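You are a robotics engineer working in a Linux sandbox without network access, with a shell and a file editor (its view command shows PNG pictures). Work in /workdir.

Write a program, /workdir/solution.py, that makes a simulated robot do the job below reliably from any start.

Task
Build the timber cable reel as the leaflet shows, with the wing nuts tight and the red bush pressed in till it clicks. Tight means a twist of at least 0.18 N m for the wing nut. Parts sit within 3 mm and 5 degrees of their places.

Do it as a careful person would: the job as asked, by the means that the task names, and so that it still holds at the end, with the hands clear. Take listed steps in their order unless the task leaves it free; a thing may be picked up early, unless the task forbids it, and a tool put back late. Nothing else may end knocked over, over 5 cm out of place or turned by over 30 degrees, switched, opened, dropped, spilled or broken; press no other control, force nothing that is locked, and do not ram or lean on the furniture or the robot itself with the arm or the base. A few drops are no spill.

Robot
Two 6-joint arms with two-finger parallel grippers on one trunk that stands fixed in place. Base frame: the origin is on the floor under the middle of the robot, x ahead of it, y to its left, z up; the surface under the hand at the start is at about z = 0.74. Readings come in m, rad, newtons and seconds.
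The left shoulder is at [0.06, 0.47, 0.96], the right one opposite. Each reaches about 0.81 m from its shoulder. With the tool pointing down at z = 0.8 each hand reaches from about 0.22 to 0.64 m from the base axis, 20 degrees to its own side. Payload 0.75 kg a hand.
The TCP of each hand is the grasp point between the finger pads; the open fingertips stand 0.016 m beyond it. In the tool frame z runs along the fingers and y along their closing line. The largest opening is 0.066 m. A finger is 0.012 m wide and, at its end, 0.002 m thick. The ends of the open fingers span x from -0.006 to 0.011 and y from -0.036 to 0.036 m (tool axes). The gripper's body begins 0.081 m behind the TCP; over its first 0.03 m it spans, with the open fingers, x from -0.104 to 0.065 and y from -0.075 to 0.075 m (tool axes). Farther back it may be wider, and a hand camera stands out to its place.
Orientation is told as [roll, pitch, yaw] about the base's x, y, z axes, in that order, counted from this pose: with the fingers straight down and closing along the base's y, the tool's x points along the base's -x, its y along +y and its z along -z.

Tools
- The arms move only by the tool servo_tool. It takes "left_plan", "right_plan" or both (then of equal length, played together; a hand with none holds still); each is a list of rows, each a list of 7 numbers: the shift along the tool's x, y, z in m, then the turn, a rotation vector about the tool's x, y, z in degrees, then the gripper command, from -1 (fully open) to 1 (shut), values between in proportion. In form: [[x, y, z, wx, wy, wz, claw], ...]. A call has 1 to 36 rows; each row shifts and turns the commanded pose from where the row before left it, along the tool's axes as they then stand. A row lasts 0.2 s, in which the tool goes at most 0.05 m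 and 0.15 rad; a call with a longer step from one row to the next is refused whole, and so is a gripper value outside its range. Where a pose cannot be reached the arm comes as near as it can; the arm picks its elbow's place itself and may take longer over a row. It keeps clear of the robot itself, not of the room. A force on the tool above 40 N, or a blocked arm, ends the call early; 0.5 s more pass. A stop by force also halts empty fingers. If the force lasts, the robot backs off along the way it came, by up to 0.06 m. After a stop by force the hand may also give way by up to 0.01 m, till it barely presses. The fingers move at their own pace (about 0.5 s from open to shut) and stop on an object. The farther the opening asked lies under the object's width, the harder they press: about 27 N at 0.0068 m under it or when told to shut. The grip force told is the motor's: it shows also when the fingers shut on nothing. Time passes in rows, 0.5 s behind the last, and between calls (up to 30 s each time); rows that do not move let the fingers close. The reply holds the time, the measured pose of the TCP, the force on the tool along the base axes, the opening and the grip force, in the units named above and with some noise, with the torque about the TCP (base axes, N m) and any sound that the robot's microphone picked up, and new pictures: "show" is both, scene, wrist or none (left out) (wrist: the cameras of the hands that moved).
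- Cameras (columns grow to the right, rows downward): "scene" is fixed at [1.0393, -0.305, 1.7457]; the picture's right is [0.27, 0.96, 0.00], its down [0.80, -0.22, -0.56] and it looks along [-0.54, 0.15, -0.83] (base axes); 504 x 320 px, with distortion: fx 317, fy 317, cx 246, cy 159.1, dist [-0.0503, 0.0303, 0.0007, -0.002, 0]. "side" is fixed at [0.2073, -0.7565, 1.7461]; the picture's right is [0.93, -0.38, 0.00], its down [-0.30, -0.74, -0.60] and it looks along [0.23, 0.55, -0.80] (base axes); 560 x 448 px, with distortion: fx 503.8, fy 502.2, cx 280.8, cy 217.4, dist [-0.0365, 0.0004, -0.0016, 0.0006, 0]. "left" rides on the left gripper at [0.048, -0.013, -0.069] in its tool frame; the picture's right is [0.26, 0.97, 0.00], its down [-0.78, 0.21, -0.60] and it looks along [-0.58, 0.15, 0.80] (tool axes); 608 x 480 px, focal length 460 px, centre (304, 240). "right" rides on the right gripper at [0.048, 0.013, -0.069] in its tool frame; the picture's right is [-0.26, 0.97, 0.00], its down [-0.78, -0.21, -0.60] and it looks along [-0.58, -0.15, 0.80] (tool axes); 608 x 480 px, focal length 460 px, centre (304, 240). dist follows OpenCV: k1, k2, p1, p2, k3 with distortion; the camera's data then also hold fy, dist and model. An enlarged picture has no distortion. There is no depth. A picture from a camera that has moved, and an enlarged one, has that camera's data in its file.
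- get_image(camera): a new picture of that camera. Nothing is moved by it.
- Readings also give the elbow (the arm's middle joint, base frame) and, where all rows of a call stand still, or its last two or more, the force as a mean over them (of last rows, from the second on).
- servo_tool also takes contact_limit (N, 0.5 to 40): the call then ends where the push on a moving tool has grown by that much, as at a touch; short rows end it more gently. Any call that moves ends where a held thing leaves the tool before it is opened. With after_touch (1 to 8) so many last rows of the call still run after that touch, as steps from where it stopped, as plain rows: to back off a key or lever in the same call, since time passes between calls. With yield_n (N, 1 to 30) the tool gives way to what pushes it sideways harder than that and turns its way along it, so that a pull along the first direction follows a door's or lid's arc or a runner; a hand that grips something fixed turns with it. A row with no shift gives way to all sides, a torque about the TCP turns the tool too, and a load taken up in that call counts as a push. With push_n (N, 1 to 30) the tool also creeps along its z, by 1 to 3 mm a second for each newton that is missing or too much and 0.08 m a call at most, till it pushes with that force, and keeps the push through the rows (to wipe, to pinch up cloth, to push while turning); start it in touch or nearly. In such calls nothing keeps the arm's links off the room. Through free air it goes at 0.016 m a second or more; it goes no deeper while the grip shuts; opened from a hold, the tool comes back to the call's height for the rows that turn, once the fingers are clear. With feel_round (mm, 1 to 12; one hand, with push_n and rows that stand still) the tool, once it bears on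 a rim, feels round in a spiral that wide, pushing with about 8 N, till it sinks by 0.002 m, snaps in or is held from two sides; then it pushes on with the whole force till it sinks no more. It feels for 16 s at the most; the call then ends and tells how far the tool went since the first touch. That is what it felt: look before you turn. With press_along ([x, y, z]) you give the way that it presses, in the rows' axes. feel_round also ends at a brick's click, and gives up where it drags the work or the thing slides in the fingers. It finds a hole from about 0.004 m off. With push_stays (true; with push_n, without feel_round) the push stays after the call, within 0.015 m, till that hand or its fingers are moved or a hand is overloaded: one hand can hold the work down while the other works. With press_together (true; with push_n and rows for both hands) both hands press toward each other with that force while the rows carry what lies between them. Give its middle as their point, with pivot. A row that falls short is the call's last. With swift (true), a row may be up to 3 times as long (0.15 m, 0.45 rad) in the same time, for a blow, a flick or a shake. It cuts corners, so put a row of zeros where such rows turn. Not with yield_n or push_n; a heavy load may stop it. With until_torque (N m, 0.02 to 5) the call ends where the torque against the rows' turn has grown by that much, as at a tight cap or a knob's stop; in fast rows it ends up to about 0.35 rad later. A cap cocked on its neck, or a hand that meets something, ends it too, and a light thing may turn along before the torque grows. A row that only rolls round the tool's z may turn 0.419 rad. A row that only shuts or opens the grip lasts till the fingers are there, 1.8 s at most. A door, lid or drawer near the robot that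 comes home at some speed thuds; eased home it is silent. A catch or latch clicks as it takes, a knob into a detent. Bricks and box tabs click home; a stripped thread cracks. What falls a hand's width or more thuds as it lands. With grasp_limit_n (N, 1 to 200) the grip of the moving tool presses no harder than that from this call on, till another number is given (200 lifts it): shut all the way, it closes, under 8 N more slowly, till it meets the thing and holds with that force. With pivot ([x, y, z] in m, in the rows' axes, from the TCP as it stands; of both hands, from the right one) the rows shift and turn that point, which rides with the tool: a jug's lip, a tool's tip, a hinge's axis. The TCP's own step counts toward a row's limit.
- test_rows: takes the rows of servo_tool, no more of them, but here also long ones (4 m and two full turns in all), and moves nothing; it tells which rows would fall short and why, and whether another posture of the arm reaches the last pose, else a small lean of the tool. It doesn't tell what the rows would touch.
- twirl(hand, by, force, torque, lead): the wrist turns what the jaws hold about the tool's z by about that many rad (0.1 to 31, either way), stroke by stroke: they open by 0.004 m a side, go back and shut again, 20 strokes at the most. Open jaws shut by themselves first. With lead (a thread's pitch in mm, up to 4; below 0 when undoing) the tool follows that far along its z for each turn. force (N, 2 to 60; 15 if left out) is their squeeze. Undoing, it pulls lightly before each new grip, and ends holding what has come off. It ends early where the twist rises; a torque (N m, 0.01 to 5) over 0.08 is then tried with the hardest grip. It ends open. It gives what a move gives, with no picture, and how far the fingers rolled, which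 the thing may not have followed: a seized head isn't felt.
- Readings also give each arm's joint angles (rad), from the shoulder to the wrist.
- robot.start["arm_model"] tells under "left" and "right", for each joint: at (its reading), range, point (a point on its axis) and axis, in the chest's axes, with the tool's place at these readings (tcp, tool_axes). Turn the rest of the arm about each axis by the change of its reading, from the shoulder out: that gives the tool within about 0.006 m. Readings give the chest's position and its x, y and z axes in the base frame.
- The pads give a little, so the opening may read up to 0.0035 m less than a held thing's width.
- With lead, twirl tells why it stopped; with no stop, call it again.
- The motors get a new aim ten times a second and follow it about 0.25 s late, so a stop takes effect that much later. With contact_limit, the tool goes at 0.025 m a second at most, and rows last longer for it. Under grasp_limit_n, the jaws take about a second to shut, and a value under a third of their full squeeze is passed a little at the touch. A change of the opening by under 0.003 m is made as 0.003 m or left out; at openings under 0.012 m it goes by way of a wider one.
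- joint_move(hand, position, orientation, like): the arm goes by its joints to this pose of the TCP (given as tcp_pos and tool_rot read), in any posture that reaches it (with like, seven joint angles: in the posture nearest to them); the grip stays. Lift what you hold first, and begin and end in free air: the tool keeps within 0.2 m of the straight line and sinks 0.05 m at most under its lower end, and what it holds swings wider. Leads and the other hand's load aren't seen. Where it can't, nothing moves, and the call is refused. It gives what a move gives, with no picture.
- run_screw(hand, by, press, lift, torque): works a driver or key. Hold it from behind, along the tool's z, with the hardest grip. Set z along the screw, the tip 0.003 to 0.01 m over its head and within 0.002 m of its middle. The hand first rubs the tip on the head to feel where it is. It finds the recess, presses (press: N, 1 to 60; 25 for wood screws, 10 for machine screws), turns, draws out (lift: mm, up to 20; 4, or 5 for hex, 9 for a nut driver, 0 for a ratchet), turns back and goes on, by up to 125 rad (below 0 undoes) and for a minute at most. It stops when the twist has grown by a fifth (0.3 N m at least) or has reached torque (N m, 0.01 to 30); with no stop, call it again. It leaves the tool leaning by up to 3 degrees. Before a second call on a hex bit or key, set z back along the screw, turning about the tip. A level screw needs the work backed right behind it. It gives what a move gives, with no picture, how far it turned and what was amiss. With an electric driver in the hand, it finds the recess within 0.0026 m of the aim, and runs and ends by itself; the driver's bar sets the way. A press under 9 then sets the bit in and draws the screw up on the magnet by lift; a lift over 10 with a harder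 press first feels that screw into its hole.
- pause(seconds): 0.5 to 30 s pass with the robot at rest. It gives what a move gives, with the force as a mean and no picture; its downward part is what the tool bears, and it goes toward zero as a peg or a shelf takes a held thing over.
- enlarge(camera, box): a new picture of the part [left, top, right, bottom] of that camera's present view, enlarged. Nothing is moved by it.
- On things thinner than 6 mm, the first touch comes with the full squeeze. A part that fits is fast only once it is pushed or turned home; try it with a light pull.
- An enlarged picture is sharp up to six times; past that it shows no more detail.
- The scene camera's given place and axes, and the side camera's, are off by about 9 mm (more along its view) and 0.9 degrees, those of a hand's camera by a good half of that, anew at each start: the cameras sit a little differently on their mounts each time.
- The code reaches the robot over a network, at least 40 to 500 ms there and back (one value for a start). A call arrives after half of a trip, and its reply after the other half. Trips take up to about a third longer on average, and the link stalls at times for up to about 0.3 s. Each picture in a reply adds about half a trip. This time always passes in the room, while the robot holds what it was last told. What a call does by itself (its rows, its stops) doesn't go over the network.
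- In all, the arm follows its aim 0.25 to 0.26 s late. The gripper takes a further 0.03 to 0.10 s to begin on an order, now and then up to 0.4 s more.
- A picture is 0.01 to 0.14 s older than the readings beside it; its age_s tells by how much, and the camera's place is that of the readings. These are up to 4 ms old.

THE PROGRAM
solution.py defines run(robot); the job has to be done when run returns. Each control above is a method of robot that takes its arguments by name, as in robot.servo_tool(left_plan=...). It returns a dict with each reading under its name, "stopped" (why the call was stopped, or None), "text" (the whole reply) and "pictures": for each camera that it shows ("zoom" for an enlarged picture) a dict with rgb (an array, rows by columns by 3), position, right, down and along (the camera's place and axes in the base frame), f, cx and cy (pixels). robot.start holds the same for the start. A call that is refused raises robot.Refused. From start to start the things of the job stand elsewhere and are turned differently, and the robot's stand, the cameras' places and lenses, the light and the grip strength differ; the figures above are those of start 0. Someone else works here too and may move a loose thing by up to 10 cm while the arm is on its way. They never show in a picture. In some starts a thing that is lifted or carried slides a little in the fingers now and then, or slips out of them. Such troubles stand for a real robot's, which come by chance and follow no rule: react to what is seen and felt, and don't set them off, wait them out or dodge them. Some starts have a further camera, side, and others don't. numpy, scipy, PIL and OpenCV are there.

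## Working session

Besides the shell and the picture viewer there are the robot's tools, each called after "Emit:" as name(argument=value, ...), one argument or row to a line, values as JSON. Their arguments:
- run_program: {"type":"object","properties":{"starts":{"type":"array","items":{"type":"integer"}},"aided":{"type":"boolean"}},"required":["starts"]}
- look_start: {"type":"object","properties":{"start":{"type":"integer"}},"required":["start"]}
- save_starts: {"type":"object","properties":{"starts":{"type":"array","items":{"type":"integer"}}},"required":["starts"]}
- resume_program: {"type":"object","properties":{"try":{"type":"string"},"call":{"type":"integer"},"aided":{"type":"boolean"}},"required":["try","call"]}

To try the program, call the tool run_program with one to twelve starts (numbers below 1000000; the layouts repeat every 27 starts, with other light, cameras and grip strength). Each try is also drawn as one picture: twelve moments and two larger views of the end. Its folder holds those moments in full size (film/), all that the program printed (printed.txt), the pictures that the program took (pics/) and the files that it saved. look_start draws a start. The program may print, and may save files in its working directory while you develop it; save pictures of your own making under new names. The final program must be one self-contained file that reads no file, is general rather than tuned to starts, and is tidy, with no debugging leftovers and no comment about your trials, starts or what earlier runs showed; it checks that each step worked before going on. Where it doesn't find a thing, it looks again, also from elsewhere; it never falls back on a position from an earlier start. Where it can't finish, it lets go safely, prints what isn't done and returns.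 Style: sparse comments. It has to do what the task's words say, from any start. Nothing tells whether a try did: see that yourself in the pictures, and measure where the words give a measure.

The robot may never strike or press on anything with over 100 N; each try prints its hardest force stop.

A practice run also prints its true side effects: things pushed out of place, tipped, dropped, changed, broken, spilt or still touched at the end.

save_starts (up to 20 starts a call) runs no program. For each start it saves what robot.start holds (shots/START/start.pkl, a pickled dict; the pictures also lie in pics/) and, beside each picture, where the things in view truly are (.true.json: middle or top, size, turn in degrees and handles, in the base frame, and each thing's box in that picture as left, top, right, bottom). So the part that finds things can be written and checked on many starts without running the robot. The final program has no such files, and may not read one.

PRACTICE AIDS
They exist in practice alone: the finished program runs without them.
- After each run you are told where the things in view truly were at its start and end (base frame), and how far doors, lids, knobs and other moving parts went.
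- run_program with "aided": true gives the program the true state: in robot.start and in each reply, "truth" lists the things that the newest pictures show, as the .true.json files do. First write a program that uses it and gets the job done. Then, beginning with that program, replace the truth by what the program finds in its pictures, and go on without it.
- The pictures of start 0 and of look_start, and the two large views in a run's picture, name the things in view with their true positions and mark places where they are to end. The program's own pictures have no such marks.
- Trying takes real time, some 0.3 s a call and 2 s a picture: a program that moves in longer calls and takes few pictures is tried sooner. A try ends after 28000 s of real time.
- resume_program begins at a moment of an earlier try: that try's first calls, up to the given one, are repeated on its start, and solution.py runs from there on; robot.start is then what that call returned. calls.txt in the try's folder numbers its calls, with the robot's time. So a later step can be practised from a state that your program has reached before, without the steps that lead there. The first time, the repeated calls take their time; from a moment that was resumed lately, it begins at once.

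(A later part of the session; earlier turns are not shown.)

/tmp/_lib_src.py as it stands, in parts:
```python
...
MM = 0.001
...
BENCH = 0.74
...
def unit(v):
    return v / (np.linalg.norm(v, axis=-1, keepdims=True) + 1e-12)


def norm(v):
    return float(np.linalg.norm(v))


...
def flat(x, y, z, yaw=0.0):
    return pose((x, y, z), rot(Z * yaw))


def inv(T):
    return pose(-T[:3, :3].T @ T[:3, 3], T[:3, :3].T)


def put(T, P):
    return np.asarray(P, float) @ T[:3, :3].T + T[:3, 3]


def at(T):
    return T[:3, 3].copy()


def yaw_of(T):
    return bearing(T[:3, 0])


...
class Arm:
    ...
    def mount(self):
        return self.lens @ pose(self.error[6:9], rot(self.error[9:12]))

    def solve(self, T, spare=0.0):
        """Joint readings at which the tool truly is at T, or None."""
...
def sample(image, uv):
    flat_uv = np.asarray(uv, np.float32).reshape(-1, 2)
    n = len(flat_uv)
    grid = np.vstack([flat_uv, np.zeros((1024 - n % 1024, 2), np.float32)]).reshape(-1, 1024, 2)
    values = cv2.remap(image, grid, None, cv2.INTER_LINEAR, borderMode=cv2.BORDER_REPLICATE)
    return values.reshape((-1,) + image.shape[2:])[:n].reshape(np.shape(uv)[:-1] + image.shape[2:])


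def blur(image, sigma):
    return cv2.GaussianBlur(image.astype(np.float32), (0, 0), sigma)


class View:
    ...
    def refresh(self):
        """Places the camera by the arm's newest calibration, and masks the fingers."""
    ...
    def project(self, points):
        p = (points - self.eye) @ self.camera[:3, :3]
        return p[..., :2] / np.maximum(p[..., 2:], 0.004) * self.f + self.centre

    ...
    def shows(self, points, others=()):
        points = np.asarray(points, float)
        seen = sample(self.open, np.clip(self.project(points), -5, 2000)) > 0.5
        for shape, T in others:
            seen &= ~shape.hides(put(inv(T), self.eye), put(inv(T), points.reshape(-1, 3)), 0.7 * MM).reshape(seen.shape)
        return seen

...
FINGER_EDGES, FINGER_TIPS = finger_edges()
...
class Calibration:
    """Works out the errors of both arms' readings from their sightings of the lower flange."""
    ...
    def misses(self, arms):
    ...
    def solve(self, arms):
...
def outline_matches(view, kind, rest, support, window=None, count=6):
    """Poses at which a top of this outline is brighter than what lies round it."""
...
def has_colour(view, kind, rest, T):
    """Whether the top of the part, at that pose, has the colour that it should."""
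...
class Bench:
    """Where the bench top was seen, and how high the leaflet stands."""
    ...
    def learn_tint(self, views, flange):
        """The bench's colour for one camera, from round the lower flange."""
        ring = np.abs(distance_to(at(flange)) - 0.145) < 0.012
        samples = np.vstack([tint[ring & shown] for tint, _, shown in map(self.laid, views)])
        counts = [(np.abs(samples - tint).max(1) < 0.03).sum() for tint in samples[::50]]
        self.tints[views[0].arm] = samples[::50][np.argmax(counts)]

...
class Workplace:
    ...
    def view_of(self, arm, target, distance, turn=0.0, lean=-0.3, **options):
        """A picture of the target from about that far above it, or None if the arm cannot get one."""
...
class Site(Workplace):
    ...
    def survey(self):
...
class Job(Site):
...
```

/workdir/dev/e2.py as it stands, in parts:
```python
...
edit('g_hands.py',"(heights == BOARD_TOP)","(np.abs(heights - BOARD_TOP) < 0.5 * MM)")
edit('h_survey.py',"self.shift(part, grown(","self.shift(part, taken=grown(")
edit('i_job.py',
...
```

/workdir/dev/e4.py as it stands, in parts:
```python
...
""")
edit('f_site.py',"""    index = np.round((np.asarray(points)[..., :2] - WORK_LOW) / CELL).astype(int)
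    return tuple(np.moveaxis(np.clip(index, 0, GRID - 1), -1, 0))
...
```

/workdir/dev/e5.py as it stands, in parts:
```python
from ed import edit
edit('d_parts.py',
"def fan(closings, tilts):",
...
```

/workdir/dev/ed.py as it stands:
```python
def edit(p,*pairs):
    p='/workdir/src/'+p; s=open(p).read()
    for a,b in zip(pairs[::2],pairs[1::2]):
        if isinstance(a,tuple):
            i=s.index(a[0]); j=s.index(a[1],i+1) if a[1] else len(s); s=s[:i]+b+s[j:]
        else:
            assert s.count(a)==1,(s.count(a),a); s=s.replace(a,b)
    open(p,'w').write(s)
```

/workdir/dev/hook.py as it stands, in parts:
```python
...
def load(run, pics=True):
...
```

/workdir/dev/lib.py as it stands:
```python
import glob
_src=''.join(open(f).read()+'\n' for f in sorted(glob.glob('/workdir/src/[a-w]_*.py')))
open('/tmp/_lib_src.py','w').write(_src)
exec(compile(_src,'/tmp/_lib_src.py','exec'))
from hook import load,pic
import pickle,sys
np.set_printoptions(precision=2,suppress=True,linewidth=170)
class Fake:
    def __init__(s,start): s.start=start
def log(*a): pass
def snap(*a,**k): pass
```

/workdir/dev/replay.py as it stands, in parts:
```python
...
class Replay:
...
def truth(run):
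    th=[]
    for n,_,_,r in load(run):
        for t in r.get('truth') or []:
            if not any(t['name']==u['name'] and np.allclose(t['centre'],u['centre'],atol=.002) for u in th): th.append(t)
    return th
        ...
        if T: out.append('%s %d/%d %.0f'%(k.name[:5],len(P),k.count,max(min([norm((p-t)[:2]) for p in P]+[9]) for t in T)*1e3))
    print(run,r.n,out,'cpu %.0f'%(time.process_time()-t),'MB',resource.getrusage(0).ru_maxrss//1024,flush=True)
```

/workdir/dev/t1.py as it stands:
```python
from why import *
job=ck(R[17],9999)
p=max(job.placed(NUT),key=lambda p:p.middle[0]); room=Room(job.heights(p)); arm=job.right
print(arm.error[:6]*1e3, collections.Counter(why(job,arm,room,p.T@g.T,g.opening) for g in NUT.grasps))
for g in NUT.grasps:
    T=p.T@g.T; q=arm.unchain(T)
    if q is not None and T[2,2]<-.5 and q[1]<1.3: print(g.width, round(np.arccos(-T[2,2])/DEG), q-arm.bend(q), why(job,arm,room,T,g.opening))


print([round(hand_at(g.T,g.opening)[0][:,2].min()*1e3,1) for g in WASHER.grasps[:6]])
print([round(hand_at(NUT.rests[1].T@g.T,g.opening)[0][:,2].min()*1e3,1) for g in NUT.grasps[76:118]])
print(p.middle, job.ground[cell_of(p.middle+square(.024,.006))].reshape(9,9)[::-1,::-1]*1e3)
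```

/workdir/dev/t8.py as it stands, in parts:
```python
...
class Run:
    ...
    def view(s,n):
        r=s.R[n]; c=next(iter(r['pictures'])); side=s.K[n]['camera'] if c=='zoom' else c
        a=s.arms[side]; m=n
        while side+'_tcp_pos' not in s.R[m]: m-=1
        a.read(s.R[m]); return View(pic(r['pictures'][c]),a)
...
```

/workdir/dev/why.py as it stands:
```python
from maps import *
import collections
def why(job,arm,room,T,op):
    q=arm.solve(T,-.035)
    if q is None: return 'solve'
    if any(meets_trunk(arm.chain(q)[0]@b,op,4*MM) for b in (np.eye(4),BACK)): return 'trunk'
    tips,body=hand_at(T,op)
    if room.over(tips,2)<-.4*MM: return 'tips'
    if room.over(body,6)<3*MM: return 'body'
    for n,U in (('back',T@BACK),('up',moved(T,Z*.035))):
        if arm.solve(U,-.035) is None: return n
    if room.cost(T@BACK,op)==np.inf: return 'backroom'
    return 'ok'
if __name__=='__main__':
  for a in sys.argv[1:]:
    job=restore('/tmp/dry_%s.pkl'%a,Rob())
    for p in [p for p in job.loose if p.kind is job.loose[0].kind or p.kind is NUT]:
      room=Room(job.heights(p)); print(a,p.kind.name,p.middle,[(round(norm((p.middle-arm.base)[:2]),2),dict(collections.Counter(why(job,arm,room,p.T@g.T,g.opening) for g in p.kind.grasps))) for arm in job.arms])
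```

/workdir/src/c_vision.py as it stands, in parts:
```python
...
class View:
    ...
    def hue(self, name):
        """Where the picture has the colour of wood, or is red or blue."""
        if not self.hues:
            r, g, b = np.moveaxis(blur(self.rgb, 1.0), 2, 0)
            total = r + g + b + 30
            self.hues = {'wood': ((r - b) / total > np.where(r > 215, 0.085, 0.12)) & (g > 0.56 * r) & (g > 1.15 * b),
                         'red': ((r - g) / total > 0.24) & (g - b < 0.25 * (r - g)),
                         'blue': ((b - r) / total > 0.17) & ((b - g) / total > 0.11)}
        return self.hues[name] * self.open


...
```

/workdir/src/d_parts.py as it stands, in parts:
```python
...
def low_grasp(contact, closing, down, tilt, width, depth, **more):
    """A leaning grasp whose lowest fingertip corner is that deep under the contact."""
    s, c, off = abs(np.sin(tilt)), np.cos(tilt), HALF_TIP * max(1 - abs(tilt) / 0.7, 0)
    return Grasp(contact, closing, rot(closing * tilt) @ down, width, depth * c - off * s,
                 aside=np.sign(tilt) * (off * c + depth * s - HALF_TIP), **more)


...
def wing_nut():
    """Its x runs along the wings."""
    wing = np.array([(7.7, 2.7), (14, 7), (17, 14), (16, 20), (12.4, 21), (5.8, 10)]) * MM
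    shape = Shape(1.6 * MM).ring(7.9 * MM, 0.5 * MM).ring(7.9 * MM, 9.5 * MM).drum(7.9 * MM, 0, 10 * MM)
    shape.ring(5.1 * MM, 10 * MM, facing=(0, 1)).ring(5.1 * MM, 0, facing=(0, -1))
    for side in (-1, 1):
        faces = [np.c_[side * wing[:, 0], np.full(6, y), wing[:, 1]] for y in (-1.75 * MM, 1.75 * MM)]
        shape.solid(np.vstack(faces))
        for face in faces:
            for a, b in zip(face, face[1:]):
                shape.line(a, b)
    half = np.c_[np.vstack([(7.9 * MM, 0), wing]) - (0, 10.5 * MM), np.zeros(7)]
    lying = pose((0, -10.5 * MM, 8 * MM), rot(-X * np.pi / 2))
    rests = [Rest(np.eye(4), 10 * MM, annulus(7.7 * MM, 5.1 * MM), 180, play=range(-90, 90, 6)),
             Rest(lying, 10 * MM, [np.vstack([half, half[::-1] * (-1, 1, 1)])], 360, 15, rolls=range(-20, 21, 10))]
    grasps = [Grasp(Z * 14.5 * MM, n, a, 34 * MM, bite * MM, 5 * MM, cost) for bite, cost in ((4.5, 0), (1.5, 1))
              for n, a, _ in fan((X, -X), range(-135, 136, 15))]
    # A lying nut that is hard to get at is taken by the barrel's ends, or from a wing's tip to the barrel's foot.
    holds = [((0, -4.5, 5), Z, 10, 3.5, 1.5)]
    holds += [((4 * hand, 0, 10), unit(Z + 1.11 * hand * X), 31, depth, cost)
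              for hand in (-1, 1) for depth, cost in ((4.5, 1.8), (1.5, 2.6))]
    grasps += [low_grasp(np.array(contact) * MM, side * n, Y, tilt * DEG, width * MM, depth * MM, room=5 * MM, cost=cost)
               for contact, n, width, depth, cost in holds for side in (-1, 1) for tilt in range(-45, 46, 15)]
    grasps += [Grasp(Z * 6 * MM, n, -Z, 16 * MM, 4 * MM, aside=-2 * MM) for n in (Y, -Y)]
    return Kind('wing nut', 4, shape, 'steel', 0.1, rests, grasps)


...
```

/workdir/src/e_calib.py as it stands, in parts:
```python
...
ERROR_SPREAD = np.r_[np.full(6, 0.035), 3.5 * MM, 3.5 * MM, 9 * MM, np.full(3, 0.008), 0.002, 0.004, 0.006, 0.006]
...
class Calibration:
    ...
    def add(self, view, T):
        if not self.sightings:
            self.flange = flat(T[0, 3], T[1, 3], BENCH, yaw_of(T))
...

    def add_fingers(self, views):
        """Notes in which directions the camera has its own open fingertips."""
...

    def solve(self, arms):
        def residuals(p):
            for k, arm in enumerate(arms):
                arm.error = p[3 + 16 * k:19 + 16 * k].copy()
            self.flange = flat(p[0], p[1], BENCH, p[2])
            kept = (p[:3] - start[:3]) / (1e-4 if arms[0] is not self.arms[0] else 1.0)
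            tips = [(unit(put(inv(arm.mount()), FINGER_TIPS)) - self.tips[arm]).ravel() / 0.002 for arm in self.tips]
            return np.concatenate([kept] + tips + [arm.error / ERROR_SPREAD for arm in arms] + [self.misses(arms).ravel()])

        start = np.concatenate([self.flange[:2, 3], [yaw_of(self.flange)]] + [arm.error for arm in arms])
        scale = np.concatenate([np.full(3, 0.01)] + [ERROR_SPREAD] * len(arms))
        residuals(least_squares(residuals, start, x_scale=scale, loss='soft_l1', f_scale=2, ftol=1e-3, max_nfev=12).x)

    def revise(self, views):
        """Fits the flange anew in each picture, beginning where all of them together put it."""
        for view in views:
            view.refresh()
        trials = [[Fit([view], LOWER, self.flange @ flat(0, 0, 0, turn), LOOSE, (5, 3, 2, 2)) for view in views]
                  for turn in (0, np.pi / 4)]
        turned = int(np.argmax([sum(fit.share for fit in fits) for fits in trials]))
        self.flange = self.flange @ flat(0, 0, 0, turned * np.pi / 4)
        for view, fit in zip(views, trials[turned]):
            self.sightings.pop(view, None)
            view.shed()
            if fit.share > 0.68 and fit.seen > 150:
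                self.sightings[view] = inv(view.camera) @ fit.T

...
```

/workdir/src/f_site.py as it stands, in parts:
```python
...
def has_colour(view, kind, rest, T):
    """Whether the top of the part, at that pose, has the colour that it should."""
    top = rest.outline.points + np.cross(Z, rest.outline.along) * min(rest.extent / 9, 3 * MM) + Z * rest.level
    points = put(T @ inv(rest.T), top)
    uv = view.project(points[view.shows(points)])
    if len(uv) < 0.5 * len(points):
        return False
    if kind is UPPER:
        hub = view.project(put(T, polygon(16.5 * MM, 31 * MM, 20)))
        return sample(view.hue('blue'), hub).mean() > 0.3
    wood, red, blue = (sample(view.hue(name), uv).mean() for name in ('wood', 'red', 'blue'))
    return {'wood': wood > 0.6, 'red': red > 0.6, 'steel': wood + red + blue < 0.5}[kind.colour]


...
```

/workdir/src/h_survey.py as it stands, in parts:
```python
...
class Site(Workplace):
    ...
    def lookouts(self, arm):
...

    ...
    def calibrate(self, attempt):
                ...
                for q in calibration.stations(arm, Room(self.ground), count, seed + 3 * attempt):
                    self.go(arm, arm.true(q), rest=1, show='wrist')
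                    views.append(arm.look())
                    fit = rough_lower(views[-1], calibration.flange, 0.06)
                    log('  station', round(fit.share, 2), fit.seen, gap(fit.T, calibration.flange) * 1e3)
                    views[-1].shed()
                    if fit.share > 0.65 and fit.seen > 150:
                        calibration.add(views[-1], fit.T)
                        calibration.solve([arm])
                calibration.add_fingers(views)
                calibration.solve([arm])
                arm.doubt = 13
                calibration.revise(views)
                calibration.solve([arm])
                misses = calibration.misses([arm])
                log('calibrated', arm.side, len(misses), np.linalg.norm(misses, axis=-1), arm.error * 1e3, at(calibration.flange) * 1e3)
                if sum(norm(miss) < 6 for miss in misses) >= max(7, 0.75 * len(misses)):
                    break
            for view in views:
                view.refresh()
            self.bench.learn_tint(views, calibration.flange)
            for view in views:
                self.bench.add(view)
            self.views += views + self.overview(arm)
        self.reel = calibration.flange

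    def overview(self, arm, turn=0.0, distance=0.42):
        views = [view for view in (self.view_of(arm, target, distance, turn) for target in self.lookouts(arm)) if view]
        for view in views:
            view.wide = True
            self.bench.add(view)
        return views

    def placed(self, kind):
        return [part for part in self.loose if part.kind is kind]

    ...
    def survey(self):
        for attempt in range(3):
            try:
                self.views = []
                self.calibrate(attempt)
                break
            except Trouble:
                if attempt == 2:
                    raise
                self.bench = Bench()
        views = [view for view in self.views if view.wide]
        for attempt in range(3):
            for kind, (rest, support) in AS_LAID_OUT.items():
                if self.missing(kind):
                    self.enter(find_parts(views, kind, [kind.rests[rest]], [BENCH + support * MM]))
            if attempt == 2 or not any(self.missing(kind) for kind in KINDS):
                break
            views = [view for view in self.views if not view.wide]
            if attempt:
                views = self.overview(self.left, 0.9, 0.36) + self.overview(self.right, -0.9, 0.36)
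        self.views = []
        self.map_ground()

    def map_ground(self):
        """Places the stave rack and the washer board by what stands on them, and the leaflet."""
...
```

```bash
cd /workdir/dev; cat > e6.py <<'E'
from ed import edit
edit('d_parts.py',
("    holds = [((0, -4.5","    grasps += [low_grasp(np.array"),
"""    holds = [((0, -4.5, 5), Z, 10, 3.5, 1.5)]
    for hand in (-1, 1):
        holds += [((4 * hand, 0, 10), unit(Z + 1.11 * hand * X), 31, 4, 1.8), ((0, -4, 5), unit(Z + 1.5 * hand * X), 17.5, 2.5, 3)]
""",
"or from a wing's tip to the barrel's foot.","or slantwise.")
E
python3 e6.py; python3 t1.py | head -6; export OMP_NUM_THREADS=1 OPENBLAS_NUM_THREADS=1; nohup python3 dry.py 0,1,2 > /tmp/dry1.txt 2>&1 &
```

```text
[ 0.49 -2.35 -0.47 28.69 17.53 -6.27] Counter({'solve': 147, 'tips': 1})
0.031 45 [0.62 1.18 0.82 0.28 0.36 2.75] tips
0.031 45 [ 0.63  1.19  0.77  0.25  0.4  -0.36] solve
0.0175 45 [ 0.65  1.17  0.82 -0.06  0.35 -3.1 ] solve
0.0175 45 [ 0.65  1.18  0.77 -0.05  0.39  0.04] solve
[np.float64(0.0), np.float64(0.0), np.float64(-0.0), np.float64(0.1), np.float64(-0.0), np.float64(-0.0)]
```

```bash
cd /workdir/dev; cat > t2.py <<'E'
from replay import *
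import lib
lib.log=lambda *a:print(*a) if a[0] in('  found',) and a[1]=='stave' else None
r=Replay('025_start1'); job=Job(r)
views=[]
ov=job.overview
def o(*a):
    v=ov(*a); views.extend(v); return v
job.overview=o
job.survey()
th=[t for t in truth('025_start1') if 'stave' in t['name']]
print([t['centre'] for t in th])
c=np.mean([t['centre'] for t in th],0)
ims=[]
for v in views:
    if v.shows(c[None])[0]:
        uv=v.project(c); im=cv2.getRectSubPix(np.ascontiguousarray(v.rgb[...,::-1]),(360,320),tuple(map(float,uv))); ims.append(im)
        print([(round(m,2),has_colour(v,STAVE,STAVE.rests[0],T)) for T,m in outline_matches(v,STAVE,STAVE.rests[0],BENCH+6*MM,None,10)])
ims=ims[:8]
while len(ims)%4: ims.append(ims[0]*0)
cv2.imwrite('/workdir/v/a.png',np.vstack([np.hstack(ims[i:i+4]) for i in range(0,len(ims),4)]))
E
python3 t2.py | sed 's/np.True_/T/g; s/np.False_/F/g' | cut -c1-250
```

```text
  found stave 0.65 [433.88  48.95 796.  ] 0 True
  found stave 0.64 [528.45  47.05 796.  ] 0 True
  found stave 0.59 [436.25 206.05 796.  ] 0 True
  found stave 0.58 [435.31 153.17 796.  ] 0 True
  found stave 0.53 [434.65 101.4  796.  ] 0 True
  found stave 0.53 [529.99 100.52 796.  ] 0 True
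  found stave 0.72 [431.9   48.82 796.  ] 0 False
  found stave 0.56 [431.79  48.92 796.  ] 0 False
[[0.435, 0.057, 0.796], [0.435, 0.109, 0.796], [0.435, 0.161, 0.796], [0.435, 0.213, 0.796], [0.53, 0.057, 0.796], [0.53, 0.109, 0.796], [0.53, 0.161, 0.796], [0.53, 0.213, 0.796]]
[(0.74, T), (0.72, T), (0.72, T), (0.71, T), (0.71, T), (0.7, T), (0.56, F), (0.54, F), (0.53, T), (0.53, F)]
[(0.73, F), (0.72, F), (0.67, F), (0.56, F), (0.55, F), (0.54, F), (0.54, F), (0.49, F), (0.48, F), (0.46, F)]
[(0.73, F), (0.71, F), (0.69, F), (0.57, F), (0.55, F), (0.54, F), (0.45, F), (0.44, F), (0.41, F), (0.4, F)]
[(0.72, F), (0.7, F), (0.7, F), (0.69, F), (0.63, F), (0.55, F), (0.54, F), (0.51, F), (0.51, F), (0.45, T)]
[(0.73, F), (0.72, F), (0.72, F), (0.71, F), (0.7, F), (0.69, F), (0.63, F), (0.57, T), (0.53, F), (0.5, F)]
[(0.71, F), (0.7, F), (0.67, F), (0.63, T), (0.58, F), (0.55, T), (0.52, F), (0.35, T)]
```

View /workdir/v/a.png

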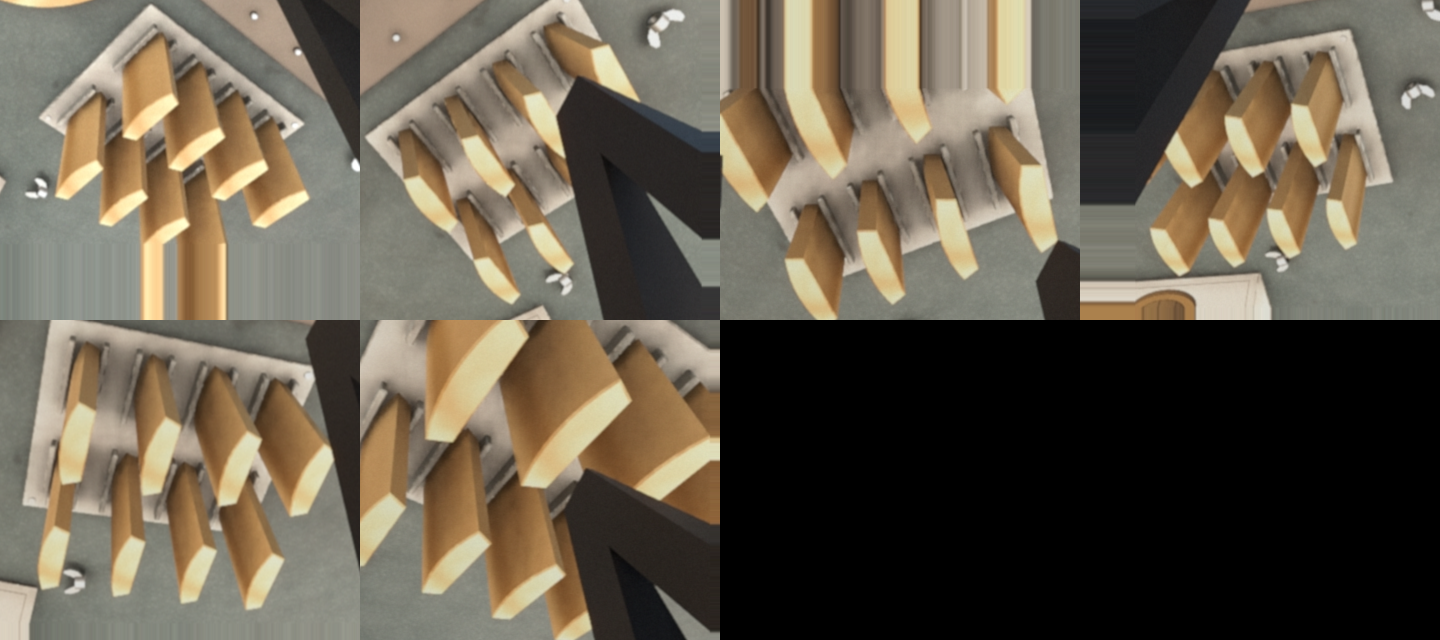

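```bash
cd /workdir/dev; cat > t2.py <<'E'
from replay import *
r=Replay('025_start1'); job=Job(r)
views=[]
ov=job.overview
def o(*a):
    v=ov(*a); views.extend(v); return v
job.overview=o
job.survey()
for v in views:
  for T,m in outline_matches(v,STAVE,STAVE.rests[0],BENCH+6*MM,None,10)[:3]:
    if m>.6:
        rest=STAVE.rests[0]; top = rest.outline.points + np.cross(Z, rest.outline.along) * min(rest.extent / 9, 3 * MM) + Z * rest.level
        c=sample(blur(v.rgb,1),v.project(put(T,top))); r,g,b=c.T
        print(v.arm.side,round(m,2),np.median(c,0),np.percentile((r-b)/(r+g+b+30),[10,50,90])*100,np.median(g/b))
E
python3 t2.py | head -12
```

```text
right 0.74 [253.55 235.4  180.11] [ 8.16 10.16 15.48] 1.3032713
right 0.72 [252.66 234.32 180.38] [ 7.38 10.09 15.36] 1.2992624
right 0.72 [252.69 233.84 179.72] [ 7.83 10.23 14.96] 1.3038645
left 0.73 [227.06 216.81 172.2 ] [ 5.73  8.35 14.06] 1.2570584
left 0.72 [225.53 216.68 171.32] [ 6.28  8.28 14.09] 1.2640855
left 0.67 [227.11 218.65 175.68] [ 6.14  7.75 13.66] 1.2440599
left 0.73 [213.96 203.75 159.3 ] [ 6.5   8.83 14.66] 1.2762772
left 0.71 [215.39 207.35 163.16] [ 6.01  8.31 14.21] 1.2602246
left 0.69 [217.9  210.25 167.02] [ 5.98  7.99 13.72] 1.2527964
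left 0.72 [218.41 209.96 169.68] [ 5.36  7.44 13.22] 1.2377609
left 0.7 [218.4  205.21 162.04] [ 5.73  9.07 14.06] 1.2691402
left 0.7 [219.03 212.61 173.11] [ 5.25  7.02 12.62] 1.2231627
```

```bash
cd /workdir/dev; cat > e7.py <<'E'
from ed import edit
edit('c_vision.py',"""                         'red': ((r""","""                         'pale': (r > 160) & (r > 1.15 * b) & (g > 1.14 * b),
                         'red': ((r""",
"has the colour of wood, or is red or blue","has the colour of wood or of brightly lit wood, or is red or blue")
edit('f_site.py',"""    wood, red, blue = (sample(view.hue(name), uv).mean() for name in ('wood', 'red', 'blue'))
    return {'wood': wood > 0.6,""","""    wood, pale, red, blue = (sample(view.hue(name), uv) for name in ('wood', 'pale', 'red', 'blue'))
    return {'wood': np.maximum(wood, pale).mean() > 0.6,""",
""" 'red': red > 0.6, 'steel': wood + red + blue < 0.5}""",""" 'red': red.mean() > 0.6,
            'steel': (wood + red + blue).mean() < 0.5}""")
E
python3 e7.py; grep -v found ../runs/026_start49/dbg.txt | cut -c1-210 | head -90
```

```text
5 9 first sight [ 0.5 -0.1  0.7] 0.919978141784668
6 13   station 0.91 528 [ -3.3 -13.5 -14.9  49.5  70.  -16.6]
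7 17   station 0.87 512 [-5.8  4.1  0.3  0.4 48.  30.8]
8 20   station 0.83 551 [-0.2 -0.2  0.   1.2  2.5 -0.9]
9 24   station 0.92 526 [ 0.2  0.2  0.1  1.8 -3.1 -1.1]
10 29   station 0.9 540 [ 0.3  0.  -0.   0.5 -0.1  1.3]
11 31   station 0.89 529 [ 0.3  0.4 -0.1 -1.5  2.7  1.6]
12 34   station 0.88 591 [0.7 0.8 0.5 0.3 1.1 1. ]
13 36   station 0.92 560 [ 0.1  0.3  0.2 -0.2  0.1 -3. ]
13 36   fingers 1.0 86 [-1.7  0.7 -2. ]
13 36 calibrated right 9 [0.9 0.6 0.7 1.2 1.  0.2 1.  1.5 0.8] [  0.1   2.1   1.8 -60.7  -8.4 -58.2  -1.6   0.6  -1.9   4.1  -0.5   1.1  -0.1  -1.6  -0.5   1.8] [ 503.1 -104.   740. ]
22 66   station 0.86 578 [-26.3   7.9  -3.2 -28.6  61.8  49.1]
23 69   station 0.91 491 [ 14.4   9.   11.  -42.7   5.4  53. ]
24 72   station 0.87 567 [ -2.   -5.6   5.3 -15.7  -7.4  -8.9]
25 75   station 0.9 573 [ -0.9   2.4  -2.6 -23.5  -7.7  -3.4]
26 78   station 0.9 536 [-2.9 -1.9 -0.7 -6.9 14.7 -6.8]
27 84   station 0.89 529 [  2.   -0.6   0.5 -28.8 -18.6  11.1]
28 87   station 0.88 544 [  0.2  -2.2   1.5 -22.2 -15.9  17.9]
29 90   station 0.86 539 [-2.5 -1.7 -1.5 -7.1 -7.2  0.2]
29 90   fingers 1.0 77 [-1.4 -0.7 10. ]
29 90 calibrated left 6 [3.7 8.3 4.3 5.  4.7 7.7] [-17.9  43.3 -41.5  51.3  -3.3  39.2  -2.4  -0.8  10.4   4.6  11.3   5.6  -3.2  -0.4 -29.   -7.7] [ 502.8 -103.6  740. ]
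30 95   station 0.87 558 [  2.1   0.2   0.6 -12.6  -1.   10.4]
31 101   station 0.9 568 [-0.5 -0.6 -1.7  2.  -9.1  1.3]
32 104   station 0.88 531 [-3.5  3.9  0.6 -9.5 -6.8  7. ]
33 107   station 0.9 540 [ -2.6   1.9  -0.7 -20.4  -6.1  -2.4]
33 107   fingers 1.0 77 [-1.4 -0.7 10. ]
33 107 calibrated left 8 [3.7 8.5 4.9 3.3 3.7 9.3 2.8 3.4] [-19.   42.8 -43.8  53.    1.6  38.9  -2.3  -0.7  10.4   5.2  11.2   5.6  -3.4   0.4 -18.6 -10.2] [ 502.3 -103.1  740. ]
37 118 first sight [ 0.5 -0.1  0.7] 0.9227936267852783
38 123   station 0.9 545 [ 0.6 -0.   0.3 -2.6 -1.2 -4.1]
39 126   station 0.84 571 [-2.  -1.  -0.6 -5.9 23.7  5.9]
40 128   station 0.88 609 [-0.5  0.7  0.3  2.7  1.9  3.4]
41 133   station 0.9 532 [ 0.1 -0.5 -0.1  0.6 -2.5 -0.3]
42 137   station 0.91 521 [ 0.5  0.2  0.2  3.  -1.7  1.2]
43 144   station 0.9 615 [-0.5 -0.  -0.1  0.6  1.4  0.1]
44 148   station 0.9 556 [ 0.2  0.2 -0.   5.8  0.4  0.5]
45 154   station 0.89 542 [-0.1  0.4 -0.1  0.1  0.2 -2.8]
45 154   fingers 1.0 86 [-1.6  0.7 -2. ]
45 154 calibrated right 9 [0.6 1.1 1.3 1.  0.6 0.8 0.8 1.4 1. ] [ -0.1   2.7   0.7 -60.1  -8.2 -59.9  -1.5   0.6  -1.9   4.1  -1.4   1.1  -0.1  -1.9   0.4   0.6] [ 503.3 -103.8  740. ]
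54 185   station 0.88 541 [-4.2  2.6  0.6 -6.7 -4.8  3. ]
55 188   station 0.87 572 [ 12.7   7.2   1.3 -21.6 -17.2   4.4]
56 191   station 0.86 551 [  2.9   0.1   3.9 -14.7   2.   -7.9]
57 193   station 0.86 548 [  0.6   4.    0.4 -10.1  10.6   1.5]
58 198   station 0.89 556 [  5.5  -0.2   1.8 -26.1 -18.3  14.2]
59 200   station 0.88 553 [  0.4  -0.4  -0.6 -15.4 -14.    2.3]
60 202   station 0.87 581 [ -4.3  -0.1  -0.9 -22.7 -10.5  -0.6]
61 206   station 0.92 566 [ -2.6   0.2  -1.2 -19.6  -5.5  -3.3]
61 206   fingers 1.0 77 [-1.3 -0.8 10.1]
61 206 calibrated left 8 [6.8 6.9 5.5 7.2 6.4 4.4 7.3 6.1] [-18.9  45.7 -44.7  54.2  -1.9  38.1  -2.4  -0.8  10.7   5.5  12.2   5.8  -3.7  -3.  -26.8  -3.5] [ 502.9 -103.4  740. ]
62 212   station 0.88 557 [  3.   -0.    1.8 -21.3  -7.2   4.3]
63 216   station 0.9 499 [ -4.8   1.4  -0.5 -15.   -3.9  -0.8]
64 219   station 0.88 540 [ 1.7 -0.4 -2.5  1.1 -5.5  9.2]
65 225   station 0.88 549 [ -1.1   0.3   2.3  -5.9 -15.6   2.9]
65 225   fingers 1.0 77 [-1.3 -0.7 10.1]
65 225 calibrated left 11 [5.9 6.3 6.5 8.6 5.1 3.9 7.9 5.4 6.8 4.8 5.6] [-20.   41.3 -39.2  55.7  -2.1  36.9  -2.3  -0.8  10.8   4.6  11.1   5.4  -2.9  -4.3 -25.9  -4.7] [ 502.1 -102.4  740. ]
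69 234 first sight [ 0.5 -0.1  0.7] 0.9262978434562683
70 239   station 0.89 545 [ 0.6 -0.2  0.4 -1.3 -1.4 -4. ]
71 241   station 0.92 509 [-0.5  0.1  1.2 -3.5 -6.4 -2.1]
72 244   station 0.9 549 [-0.1  0.1  0.1  1.2  1.   0.9]
73 248   station 0.89 549 [-1.5  1.3 -0.1  4.1  4.6  4.3]
74 250   station 0.91 535 [-0.2  0.4  0.1  3.9  0.3 -0.9]
75 255   station 0.91 561 [ 0.8  0.   0.1 -1.  -0.6 -0.5]
76 259   station 0.9 564 [-0.2 -0.6 -0.2  3.6 -0.3  0.5]
77 262   station 0.87 585 [-0.4  0.1 -0.1  4.7 -0.2  2.2]
77 262   fingers 1.0 86 [-1.6  0.6 -1.9]
77 262 calibrated right 9 [0.8 0.5 1.  0.5 0.9 1.1 1.5 1.4 1.4] [ -0.2   0.2   3.4 -59.7  -9.8 -60.6  -1.4   0.5  -1.7   4.1  -2.1   0.4  -0.1   1.   -0.3  -1.5] [ 503.2 -103.8  740. ]
85 284   station 0.88 562 [ -0.4   1.    0.7 -20.   -6.9  -0.5]
86 287   station 0.88 555 [-5.  -7.1  7.4 -8.4 -2.1 -8.8]
87 289   station 0.86 574 [-1.9 -1.6  1.5  0.7  0.9  1.8]
88 292   station 0.85 557 [ 0.9  3.7 -0.1 -6.4  4.5 -0.1]
89 297   station 0.89 556 [  1.6  -0.8   1.  -30.1 -15.9  13.3]
90 300   station 0.89 549 [ -2.   -0.   -0.6 -20.3 -12.8  14.7]
91 304   station 0.87 563 [ -2.4   0.3  -1.6 -14.1  -6.1   4.1]
92 308   station 0.88 493 [ -2.9   2.3  -0.4 -15.  -12.6   2.8]
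92 308   fingers 1.0 77 [-1.5 -0.8 10.1]
92 308 calibrated left 7 [6.2 4.1 3.9 3.3 5.5 4.3 5. ] [-19.7  46.6 -46.7  57.1   2.8  32.4  -1.9  -1.   10.3   1.8   5.9   4.1  -3.   -4.  -28.3 -12.3] [ 502.9 -103.5  740. ]
93 312   station 0.87 545 [-0.4 -1.8 -0.   2.3 -9.9  7.7]
94 317   station 0.89 560 [  0.4   1.2  -0.9 -11.    0.2  -0.9]
96 326   station 0.86 564 [ -1.3   0.5   0.2  -5.6 -10.1   4.1]
97 332   station 0.88 556 [-1.7  6.1  0.4 -2.2 -8.7 12.6]
97 332   fingers 1.0 77 [-1.3 -0.9 10.2]
97 332 calibrated left 10 [6.  4.  4.3 2.9 5.8 3.9 4.4 4.  3.6 4.2] [-19.6  44.7 -45.2  56.5   3.3  32.4  -1.8  -1.1  10.6   1.    6.3   4.9  -2.7  -4.8 -27.   -8.7] [ 502.4 -103.   740. ]
103 353 rack [539.4 179.  740. ] -1.1959652448222797 -0.20882998298822425
```

```bash
cd /workdir; for r in runs/02[4-6]*; do [ -f $r/dbg.txt ] && echo -n "$(basename $r) " && grep calibrated $r/dbg.txt | head -2 | python3 -c "
import sys,re,numpy as np
o=[]
for l in sys.stdin:
    a=[np.array(x.split(),float) for x in re.findall(r'\[([^\]]*)\]',l)]; o.append('%d %.1f e%s z%.0f s%s'%(len(a[0]),a[0].mean(),a[1][:6].astype(int),a[1][8],a[1][12:].round().astype(int)))
print(' | '.join(o))"; done; python3 - <<'E'
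import json,glob
for r in ('026_start49','026_start50'):
    for c in ('left','right'):
        print(json.load(open(sorted(glob.glob('/workdir/runs/%s/pics/*_%s.json'%(r,c)))[1])))
E
cat /tmp/dry1.txt
```

```text
024_start27 9 0.8 e[  0  -1   3 -11  10  22] z2 s[ 0  2  1 -1] | 8 3.4 e[ 16  18 -19 -14  63  -3] z-7 s[ -2  -2 -13   0]
024_start28 9 2.4 e[ -2   9  -2 -60  67  11] z0 s[0 0 6 4] | 8 2.4 e[-15  12 -16   2   1   4] z-11 s[-1 -1 -8 -2]
024_start29 9 1.7 e[  0   1   3  -8 -41  83] z-9 s[ 0 -4 -7 -2] | 8 3.0 e[  5  19 -23  18  21 -55] z10 s[ -1  -1 -11   4]
024_start30 9 0.8 e[  0  -5   8   1 -20  21] z9 s[0 0 2 2] | 8 1.5 e[ 21 -13  10 -63 -10  13] z-6 s[ 1  0  3 -2]
024_start31 9 0.8 e[  0   1  -2 -14  10  31] z-9 s[0 0 2 3] | 8 4.7 e[ -4  39 -36  24  27 -41] z-3 s[ -2  -2 -22  -6]
024_start32 9 1.5 e[  0  -1   8 -30 -13  84] z-12 s[ 0  0 -3  1] | 8 2.5 e[-27  24 -26  61 -13  16] z-0 s[-1 -2 -5 -2]
024_start33 9 0.8 e[  0   2  -2  13 -12  24] z-3 s[ 0  1 -2  0] | 8 1.4 e[  5  -9  12 -10 -14  48] z-8 s[ 1  0  5 -3]
024_start34 9 0.7 e[ 0 -1  2 22 34  1] z7 s[ 0  0 -2 -1] | 8 3.2 e[  1 -25  23 -25   5  58] z-9 s[ 2  3 16  6]
024_start35 9 1.4 e[  0   1   1 -17 -10  22] z0 s[ 0  0 -2  0] | 8 3.8 e[ -2  26 -27  32  27  -2] z-4 s[ -2   3 -16   4]
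024_start36 9 1.6 e[ 0 -2  2 29 23 67] z11 s[ 0  1  0 -1] | 8 2.8 e[ -6 -15  22  15  17  18] z-5 s[ 2 -3 12  7]
024_start37 9 1.2 e[  0 -10  14  31 -10 -72] z-4 s[ 0  2  2 -2] | 8 2.2 e[  6 -15  18 -14   9 -23] z-2 s[1 3 8 2]
024_start38 9 0.9 e[  0   0   1 -11  14  28] z-4 s[0 1 0 0] | 8 3.2 e[  5 -20  31 -44 -51 -25] z-4 s[1 0 9 0]
025_start0 9 0.7 e[  0  -1   4 -11  11  24] z3 s[ 0 -2  2  1] | 8 2.9 e[ 16  20 -21 -15  64  -4] z-5 s[ -2  -3 -14  -2]
025_start1 9 2.6 e[ -3  13  -6 -60  68   8] z-2 s[-1 -3  2  4] | 8 1.7 e[-13  12 -15   1   1   3] z5 s[-1 -2 -7  2]
025_start29 9 1.8 e[  1   0   5  -8 -42  84] z-10 s[ 0 -5 -6 -2] | 8 3.3 e[  3  21 -25  18  23 -55] z10 s[ -1  -1 -13   3]
025_start32 9 1.5 e[  0  -3  11 -30 -14  84] z-12 s[ 0 -1 -4  0] | 8 2.4 e[-27  23 -26  61 -13  16] z-0 s[ 0 -2 -5 -1]
025_start39 9 1.3 e[  0   9 -11 -42  29 -21] z-8 s[0 0 3 5] | 8 3.0 e[ 11  20 -21 -34  19  50] z-4 s[ -2   1 -15  -7]
025_start40 9 0.8 e[  0   0   3 -46  -7  22] z-1 s[0 1 1 2] | 8 4.2 e[-10  26 -25  29 -10  13] z2 s[ -2   3 -24   4]
025_start41 9 1.0 e[  0   6  -6 -30  30 -16] z-10 s[0 1 1 0] | 8 2.7 e[-26   3   5  35 -47   1] z-9 s[ 0  0  1 -1]
025_start42 9 1.8 e[  1   0  -5  10 -15  -4] z0 s[0 1 5 3] | 8 2.5 e[  3  -3  -3 -17  -7 -14] z-6 s[ 1 -2  5 -3]
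025_start43 9 1.1 e[  0  -1   0 -22 -16  29] z0 s[0 0 4 2] | 7 3.8 e[ -2  32 -26  36  11 -20] z6 s[ -2   1 -24   6]
025_start44 9 1.7 e[ 0 -2  0 28 17 -6] z-13 s[0 1 4 1] | 8 2.9 e[ -7 -22  17   8   3  17] z0 s[ 2  2 13 -5]
026_start45 9 1.7 e[  0   6  -4 -73  -5  31] z3 s[ 0 -4  2  1] | 8 4.6 e[  3  21 -31 -31 -40 -15] z0 s[ -2   1 -19  10]
026_start46 9 0.7 e[  0   3  -3 -38  22  39] z-13 s[ 0 -2  2  0] | 8 3.8 e[ -8  30 -35  28  27  31] z-3 s[ -2  -2 -15   0]
026_start47 9 2.1 e[  1   8  -3 -59  22 -19] z5 s[0 2 2 0] | 8 1.9 e[ -7  15 -26  -9  -9 -14] z-2 s[-1  0 -9  3]
026_start48 9 0.8 e[  0   4  -6  10 -14   6] z-2 s[ 0 -1 -1 -2] | 8 0.8 e[ 17  -1  -3 -31  15   1] z-7 s[0 2 1 0]
026_start49 9 0.9 e[  0   2   1 -60  -8 -58] z-2 s[ 0 -2  0  2] | 6 5.6 e[-17  43 -41  51  -3  39] z10 s[ -3   0 -29  -8]
026_start50 9 0.9 e[ 0  0  2 11 13 20] z-3 s[ 0 -2  0  1] | 8 1.4 e[ -1   1   3  12  22 -21] z-8 s[ 0  0 -1 -1]
026_start51 9 0.9 e[  0   2  -1 -16 -34   9] z-9 s[ 0 -2  0  1] | 8 2.1 e[ -3  13 -12  15 -40  37] z3 s[-1  1 -9 -1]
026_start52 9 1.0 e[  0   4  -5  -6 -35 -38] z1 s[ 0 -2  2  1] | 8 1.9 e[ 11  16 -23 -19  -3 -33] z8 s[ -1   1 -10  -4]
026_start53 9 0.9 e[  0   3  -2 -33 -20 -37] z-14 s[ 0  0 -1  0] | 8 3.5 e[  0  20 -24   0 -13 -30] z-7 s[ -2   3 -15  -9]
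{'position': [0.3268, -0.1301, 1.0931], 'right': [-0.539, -0.7628, -0.357], 'down': [-0.7943, 0.6014, -0.0858], 'along': [0.2801, 0.2373, -0.9302], 'f': 460.5, 'cx': 304.0, 'cy': 240.0, 'age_s': 0.04}
{'position': [0.3532, -0.1532, 1.0754], 'right': [-0.4458, 0.8949, -0.0161], 'down': [0.7255, 0.3718, 0.5791], 'along': [0.5243, 0.2464, -0.8151], 'f': 460.5, 'cx': 304.0, 'cy': 240.0, 'age_s': 0.039}
{'position': [0.2356, -0.1263, 1.0974], 'right': [-0.5449, -0.7594, -0.3556], 'down': [-0.7868, 0.6096, -0.0963], 'along': [0.2899, 0.2273, -0.9296], 'f': 460.5, 'cx': 304.0, 'cy': 240.0, 'age_s': 0.09}
{'position': [0.3291, -0.1256, 1.1024], 'right': [-0.5293, 0.8461, -0.0629], 'down': [0.7554, 0.5037, 0.4191], 'along': [0.3863, 0.1743, -0.9057], 'f': 460.5, 'cx': 304.0, 'cy': 240.0, 'age_s': 0.077}
 0/0 built 19 picks tu1 st16 up1 wa8 wi8 bu2 cpu 25 
 1/0 built  7 picks tu1 st12 up0 wa0 wi0 bu0 cpu 11  Traceback (most recent call last):
  File "/workdir/dev/dry.py", line 65, in one
    if not job.step(): break
           ~~~~~~~~^^
  File "/tmp/_lib_src.py", line 2247, in step
    fit(self.next_seat(kind))
    ~~~^^^^^^^^^^^^^^^^^^^^^^
  File "/tmp/_lib_src.py", line 2047, in fit_stave
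    seat = self.fetch(STAVE, seat, [0], 0.55, 0.025)
  File "/tmp/_lib_src.py", line 1931, in fetch
    return self.search(kind)
           ~~~~~~~~~~~^^^^^^
  File "/tmp/_lib_src.py", line 2215, in search
    found = find_parts([view], kind, kind.rests, BENCH + np.array(levels), None, self.on_reel(self.reel))
  File "/tmp/_lib_src.py", line 1190, in find_parts
    for T, match in outline_matches(view, kind, rest, support, window, kind.count + 2):
                    ~~~~~~~~~~~~~~~^^^^^^^^^^^^^^^^^^^^^^^^^^^^^^^^^^^^^^^^^^^^^^^^^^^
  File "/tmp/_lib_src.py", line 1127, in outline_matches
    reach = 1.25 * (view.eye[2] - z)
                    ^^^^^^^^
AttributeError: 'bool' object has no attribute 'eye'
[]
 2/0 built 19 picks tu1 st16 up1 wa6 wi9 bu1 cpu 31 
 3/0 built 19 picks tu1 st16 up1 wa8 wi9 bu2 cpu 32 
 4/0 built 19 picks tu1 st16 up1 wa8 wi9 bu2 cpu 31 
 5/0 built 19 picks tu1 st16 up1 wa7 wi9 bu2 cpu 32 
 6/0 built 19 picks tu1 st16 up1 wa8 wi9 bu1 cpu 28 
 7/0 built 19 picks tu1 st16 up1 wa7 wi10 bu1 cpu 34 
 8/0 built 19 picks tu1 st16 up1 wa8 wi11 bu2 cpu 35 
```

```bash
cd /workdir/dev; cat > t3.py <<'E'
from replay import *
import lib
class Done(Exception): pass
for run in sys.argv[1:]:
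    r=Replay(run); job=Job(r); C=[]
    oi=Calibration.revise
    def rev(s,views):
        oi(s,views)
        if views[0].arm is job.left: C.append(s); raise Done
    Calibration.revise=rev; job.bench.add=lambda v:None
    try: job.survey()
    except Done: pass
    Calibration.revise=oi; c=C[0]
    t=[np.array(t['centre']) for t in truth(run) if 'lower' in t['name']][0]
    def show(): print(run,[np.round(np.linalg.norm(c.misses([a]),axis=1).mean(),1) for a in job.arms],(at(c.flange)-t)[:2]*1e3,*[(a.error[[0,1,2,12,13,14,15]]*1e3).round().astype(int) for a in job.arms])
    c.solve([job.left]); show()
    c.solve(job.arms); c.solve(job.arms); show()
E
OMP_NUM_THREADS=1 python3 t3.py 026_start49 024_start31 026_start45 025_start1 026_start48| sed 's/np.float64//g'
```

```text
026_start49 [(1.5), (5.6)] [ 6.8  -9.61] [ 0  2  2  0 -2 -1  2] [-18  43 -42  -3   0 -29  -8]
026_start49 [(1.3), (1.8)] [-1.41  0.57] [24  4  0  0 -2 -2  1] [-20   7  -1   0  -1  -2  -3]
024_start31 [(1.3), (4.7)] [ 0.18 -2.45] [ 0  2 -2  0  0  2  3] [ -4  40 -37  -3  -2 -22  -6]
024_start31 [(1.0), (3.2)] [-4.12  2.57] [12  3 -4  0 -1  1  3] [ -5  22 -16  -1  -3 -10  -5]
026_start45 [(2.0), (4.6)] [  6.52 -11.35] [ 0  7 -4  0 -4  2  1] [  3  21 -31  -1   1 -19  10]
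026_start45 [(1.8), (1.4)] [ 1.91 -4.46] [18  8 -6  0 -4  1  1] [ 2 -2 -6  0  2  0  1]
025_start1 [(2.7), (1.7)] [-5.27 -7.08] [-3 14 -7 -1 -3  2  4] [-14  13 -16  -1  -1  -7   2]
025_start1 [(2.6), (0.9)] [-7.25 -5.01] [ 3 15 -8 -1 -4  1  5] [-15   5  -6   0  -2  -2   1]
026_start48 [(0.8), (0.8)] [3.26 1.6 ] [ 0  4 -6  0 -1 -1 -2] [17 -2 -3  0  2  1  0]
026_start48 [(0.8), (0.8)] [3.18 1.64] [ 0  4 -6  0 -1 -1 -2] [17 -2 -3  0  2  1  0]
```

```bash
cd /workdir/dev; cat > e8.py <<'E'
from ed import edit
edit('e_calib.py',
("    def solve(self, arms):","    def revise("),
'''    def solve(self):
        """Only both arms together tell how each is turned about its base."""
        arms = [arm for arm in self.arms if any(view.arm is arm for view in self.sightings)]

        def residuals(p):
            for k, arm in enumerate(arms):
                arm.error = p[3 + 16 * k:19 + 16 * k].copy()
            self.flange = flat(p[0], p[1], BENCH, p[2])
            tips = [(unit(put(inv(arm.mount()), FINGER_TIPS)) - self.tips[arm]).ravel() / 0.002 for arm in self.tips]
            return np.concatenate(tips + [arm.error / ERROR_SPREAD for arm in arms] + [self.misses(arms).ravel()])

        start = np.concatenate([self.flange[:2, 3], [yaw_of(self.flange)]] + [arm.error for arm in arms])
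        scale = np.concatenate([np.full(3, 0.01)] + [ERROR_SPREAD] * len(arms))
        if arms:
            residuals(least_squares(residuals, start, x_scale=scale, loss='soft_l1', f_scale=3, ftol=1e-4, max_nfev=20).x)

''')
edit('h_survey.py',
"""                        calibration.solve([arm])
                calibration.add_fingers(views)
                calibration.solve([arm])
                arm.doubt = 13
                calibration.revise(views)
                calibration.solve([arm])
""","""                        calibration.solve()
                calibration.add_fingers(views)
                calibration.solve()
                arm.doubt = 13
                calibration.revise(views)
                calibration.solve()
""",
("            for view in views:\n                view.refresh()","    def placed("),
"""            self.views += views + self.overview(arm)
        self.reel = calibration.flange

    def overview(self, arm, turn=0.0, distance=0.42):
        views = [view for view in (self.view_of(arm, target, distance, turn) for target in self.lookouts(arm)) if view]
        for view in views:
            view.wide = True
        return views

""",
"""                    raise
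                self.bench = Bench()
        views = [view""","""                    raise
        for view in self.views:
            view.refresh()
        for arm in self.arms:
            self.bench.learn_tint([view for view in self.views if view.arm is arm and not view.wide], self.reel)
        views = [view""",
"""self.overview(self.right, -0.9, 0.36)
        self.views = []
""","""self.overview(self.right, -0.9, 0.36)
                self.views += views
        while self.views:
            self.bench.add(self.views.pop())
""")
E
python3 e8.py; cat /tmp/dry1.txt | grep built | cut -c1-200 | tail -n +10; sed -i 's/^    try: job.survey()/    import lib; CL=[]; lib.log=lambda *a: CL.append("%.1f"%a[3].mean()) if a[0]=="calibrated" else None\n    try: job.survey()/; s/print(run,r.n,out,/print(run,r.n,CL," ".join(out),/' replay.py
```

```text
 9/0 built 19 picks tu1 st16 up1 wa8 wi11 bu2 cpu 39 
10/0 built 19 picks tu1 st16 up1 wa7 wi10 bu2 cpu 36 
11/0 built 19 picks tu1 st16 up1 wa8 wi10 bu1 cpu 33 
12/0 built 19 picks tu2 st16 up1 wa7 wi11 bu1 cpu 39 
13/0 built 19 picks tu1 st16 up1 wa8 wi9 bu1 cpu 28 
```

```bash
cd /workdir/dev; cat /tmp/dry1.txt | grep built | cut -c1-220 | tail -n +15 | grep -v 'built 19.*[0-9] $'; grep -c built /tmp/dry1.txt
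```

```text
17/0 built 17 picks tu1 st16 up1 wa6 wi7 bu0 cpu 26  Trouble('no hand can move the wing nut')[('wing', [0.632, -0.032])]
 1/1 built  7 picks tu1 st12 up0 wa0 wi0 bu0 cpu 11  Traceback (most recent call last):
42
```

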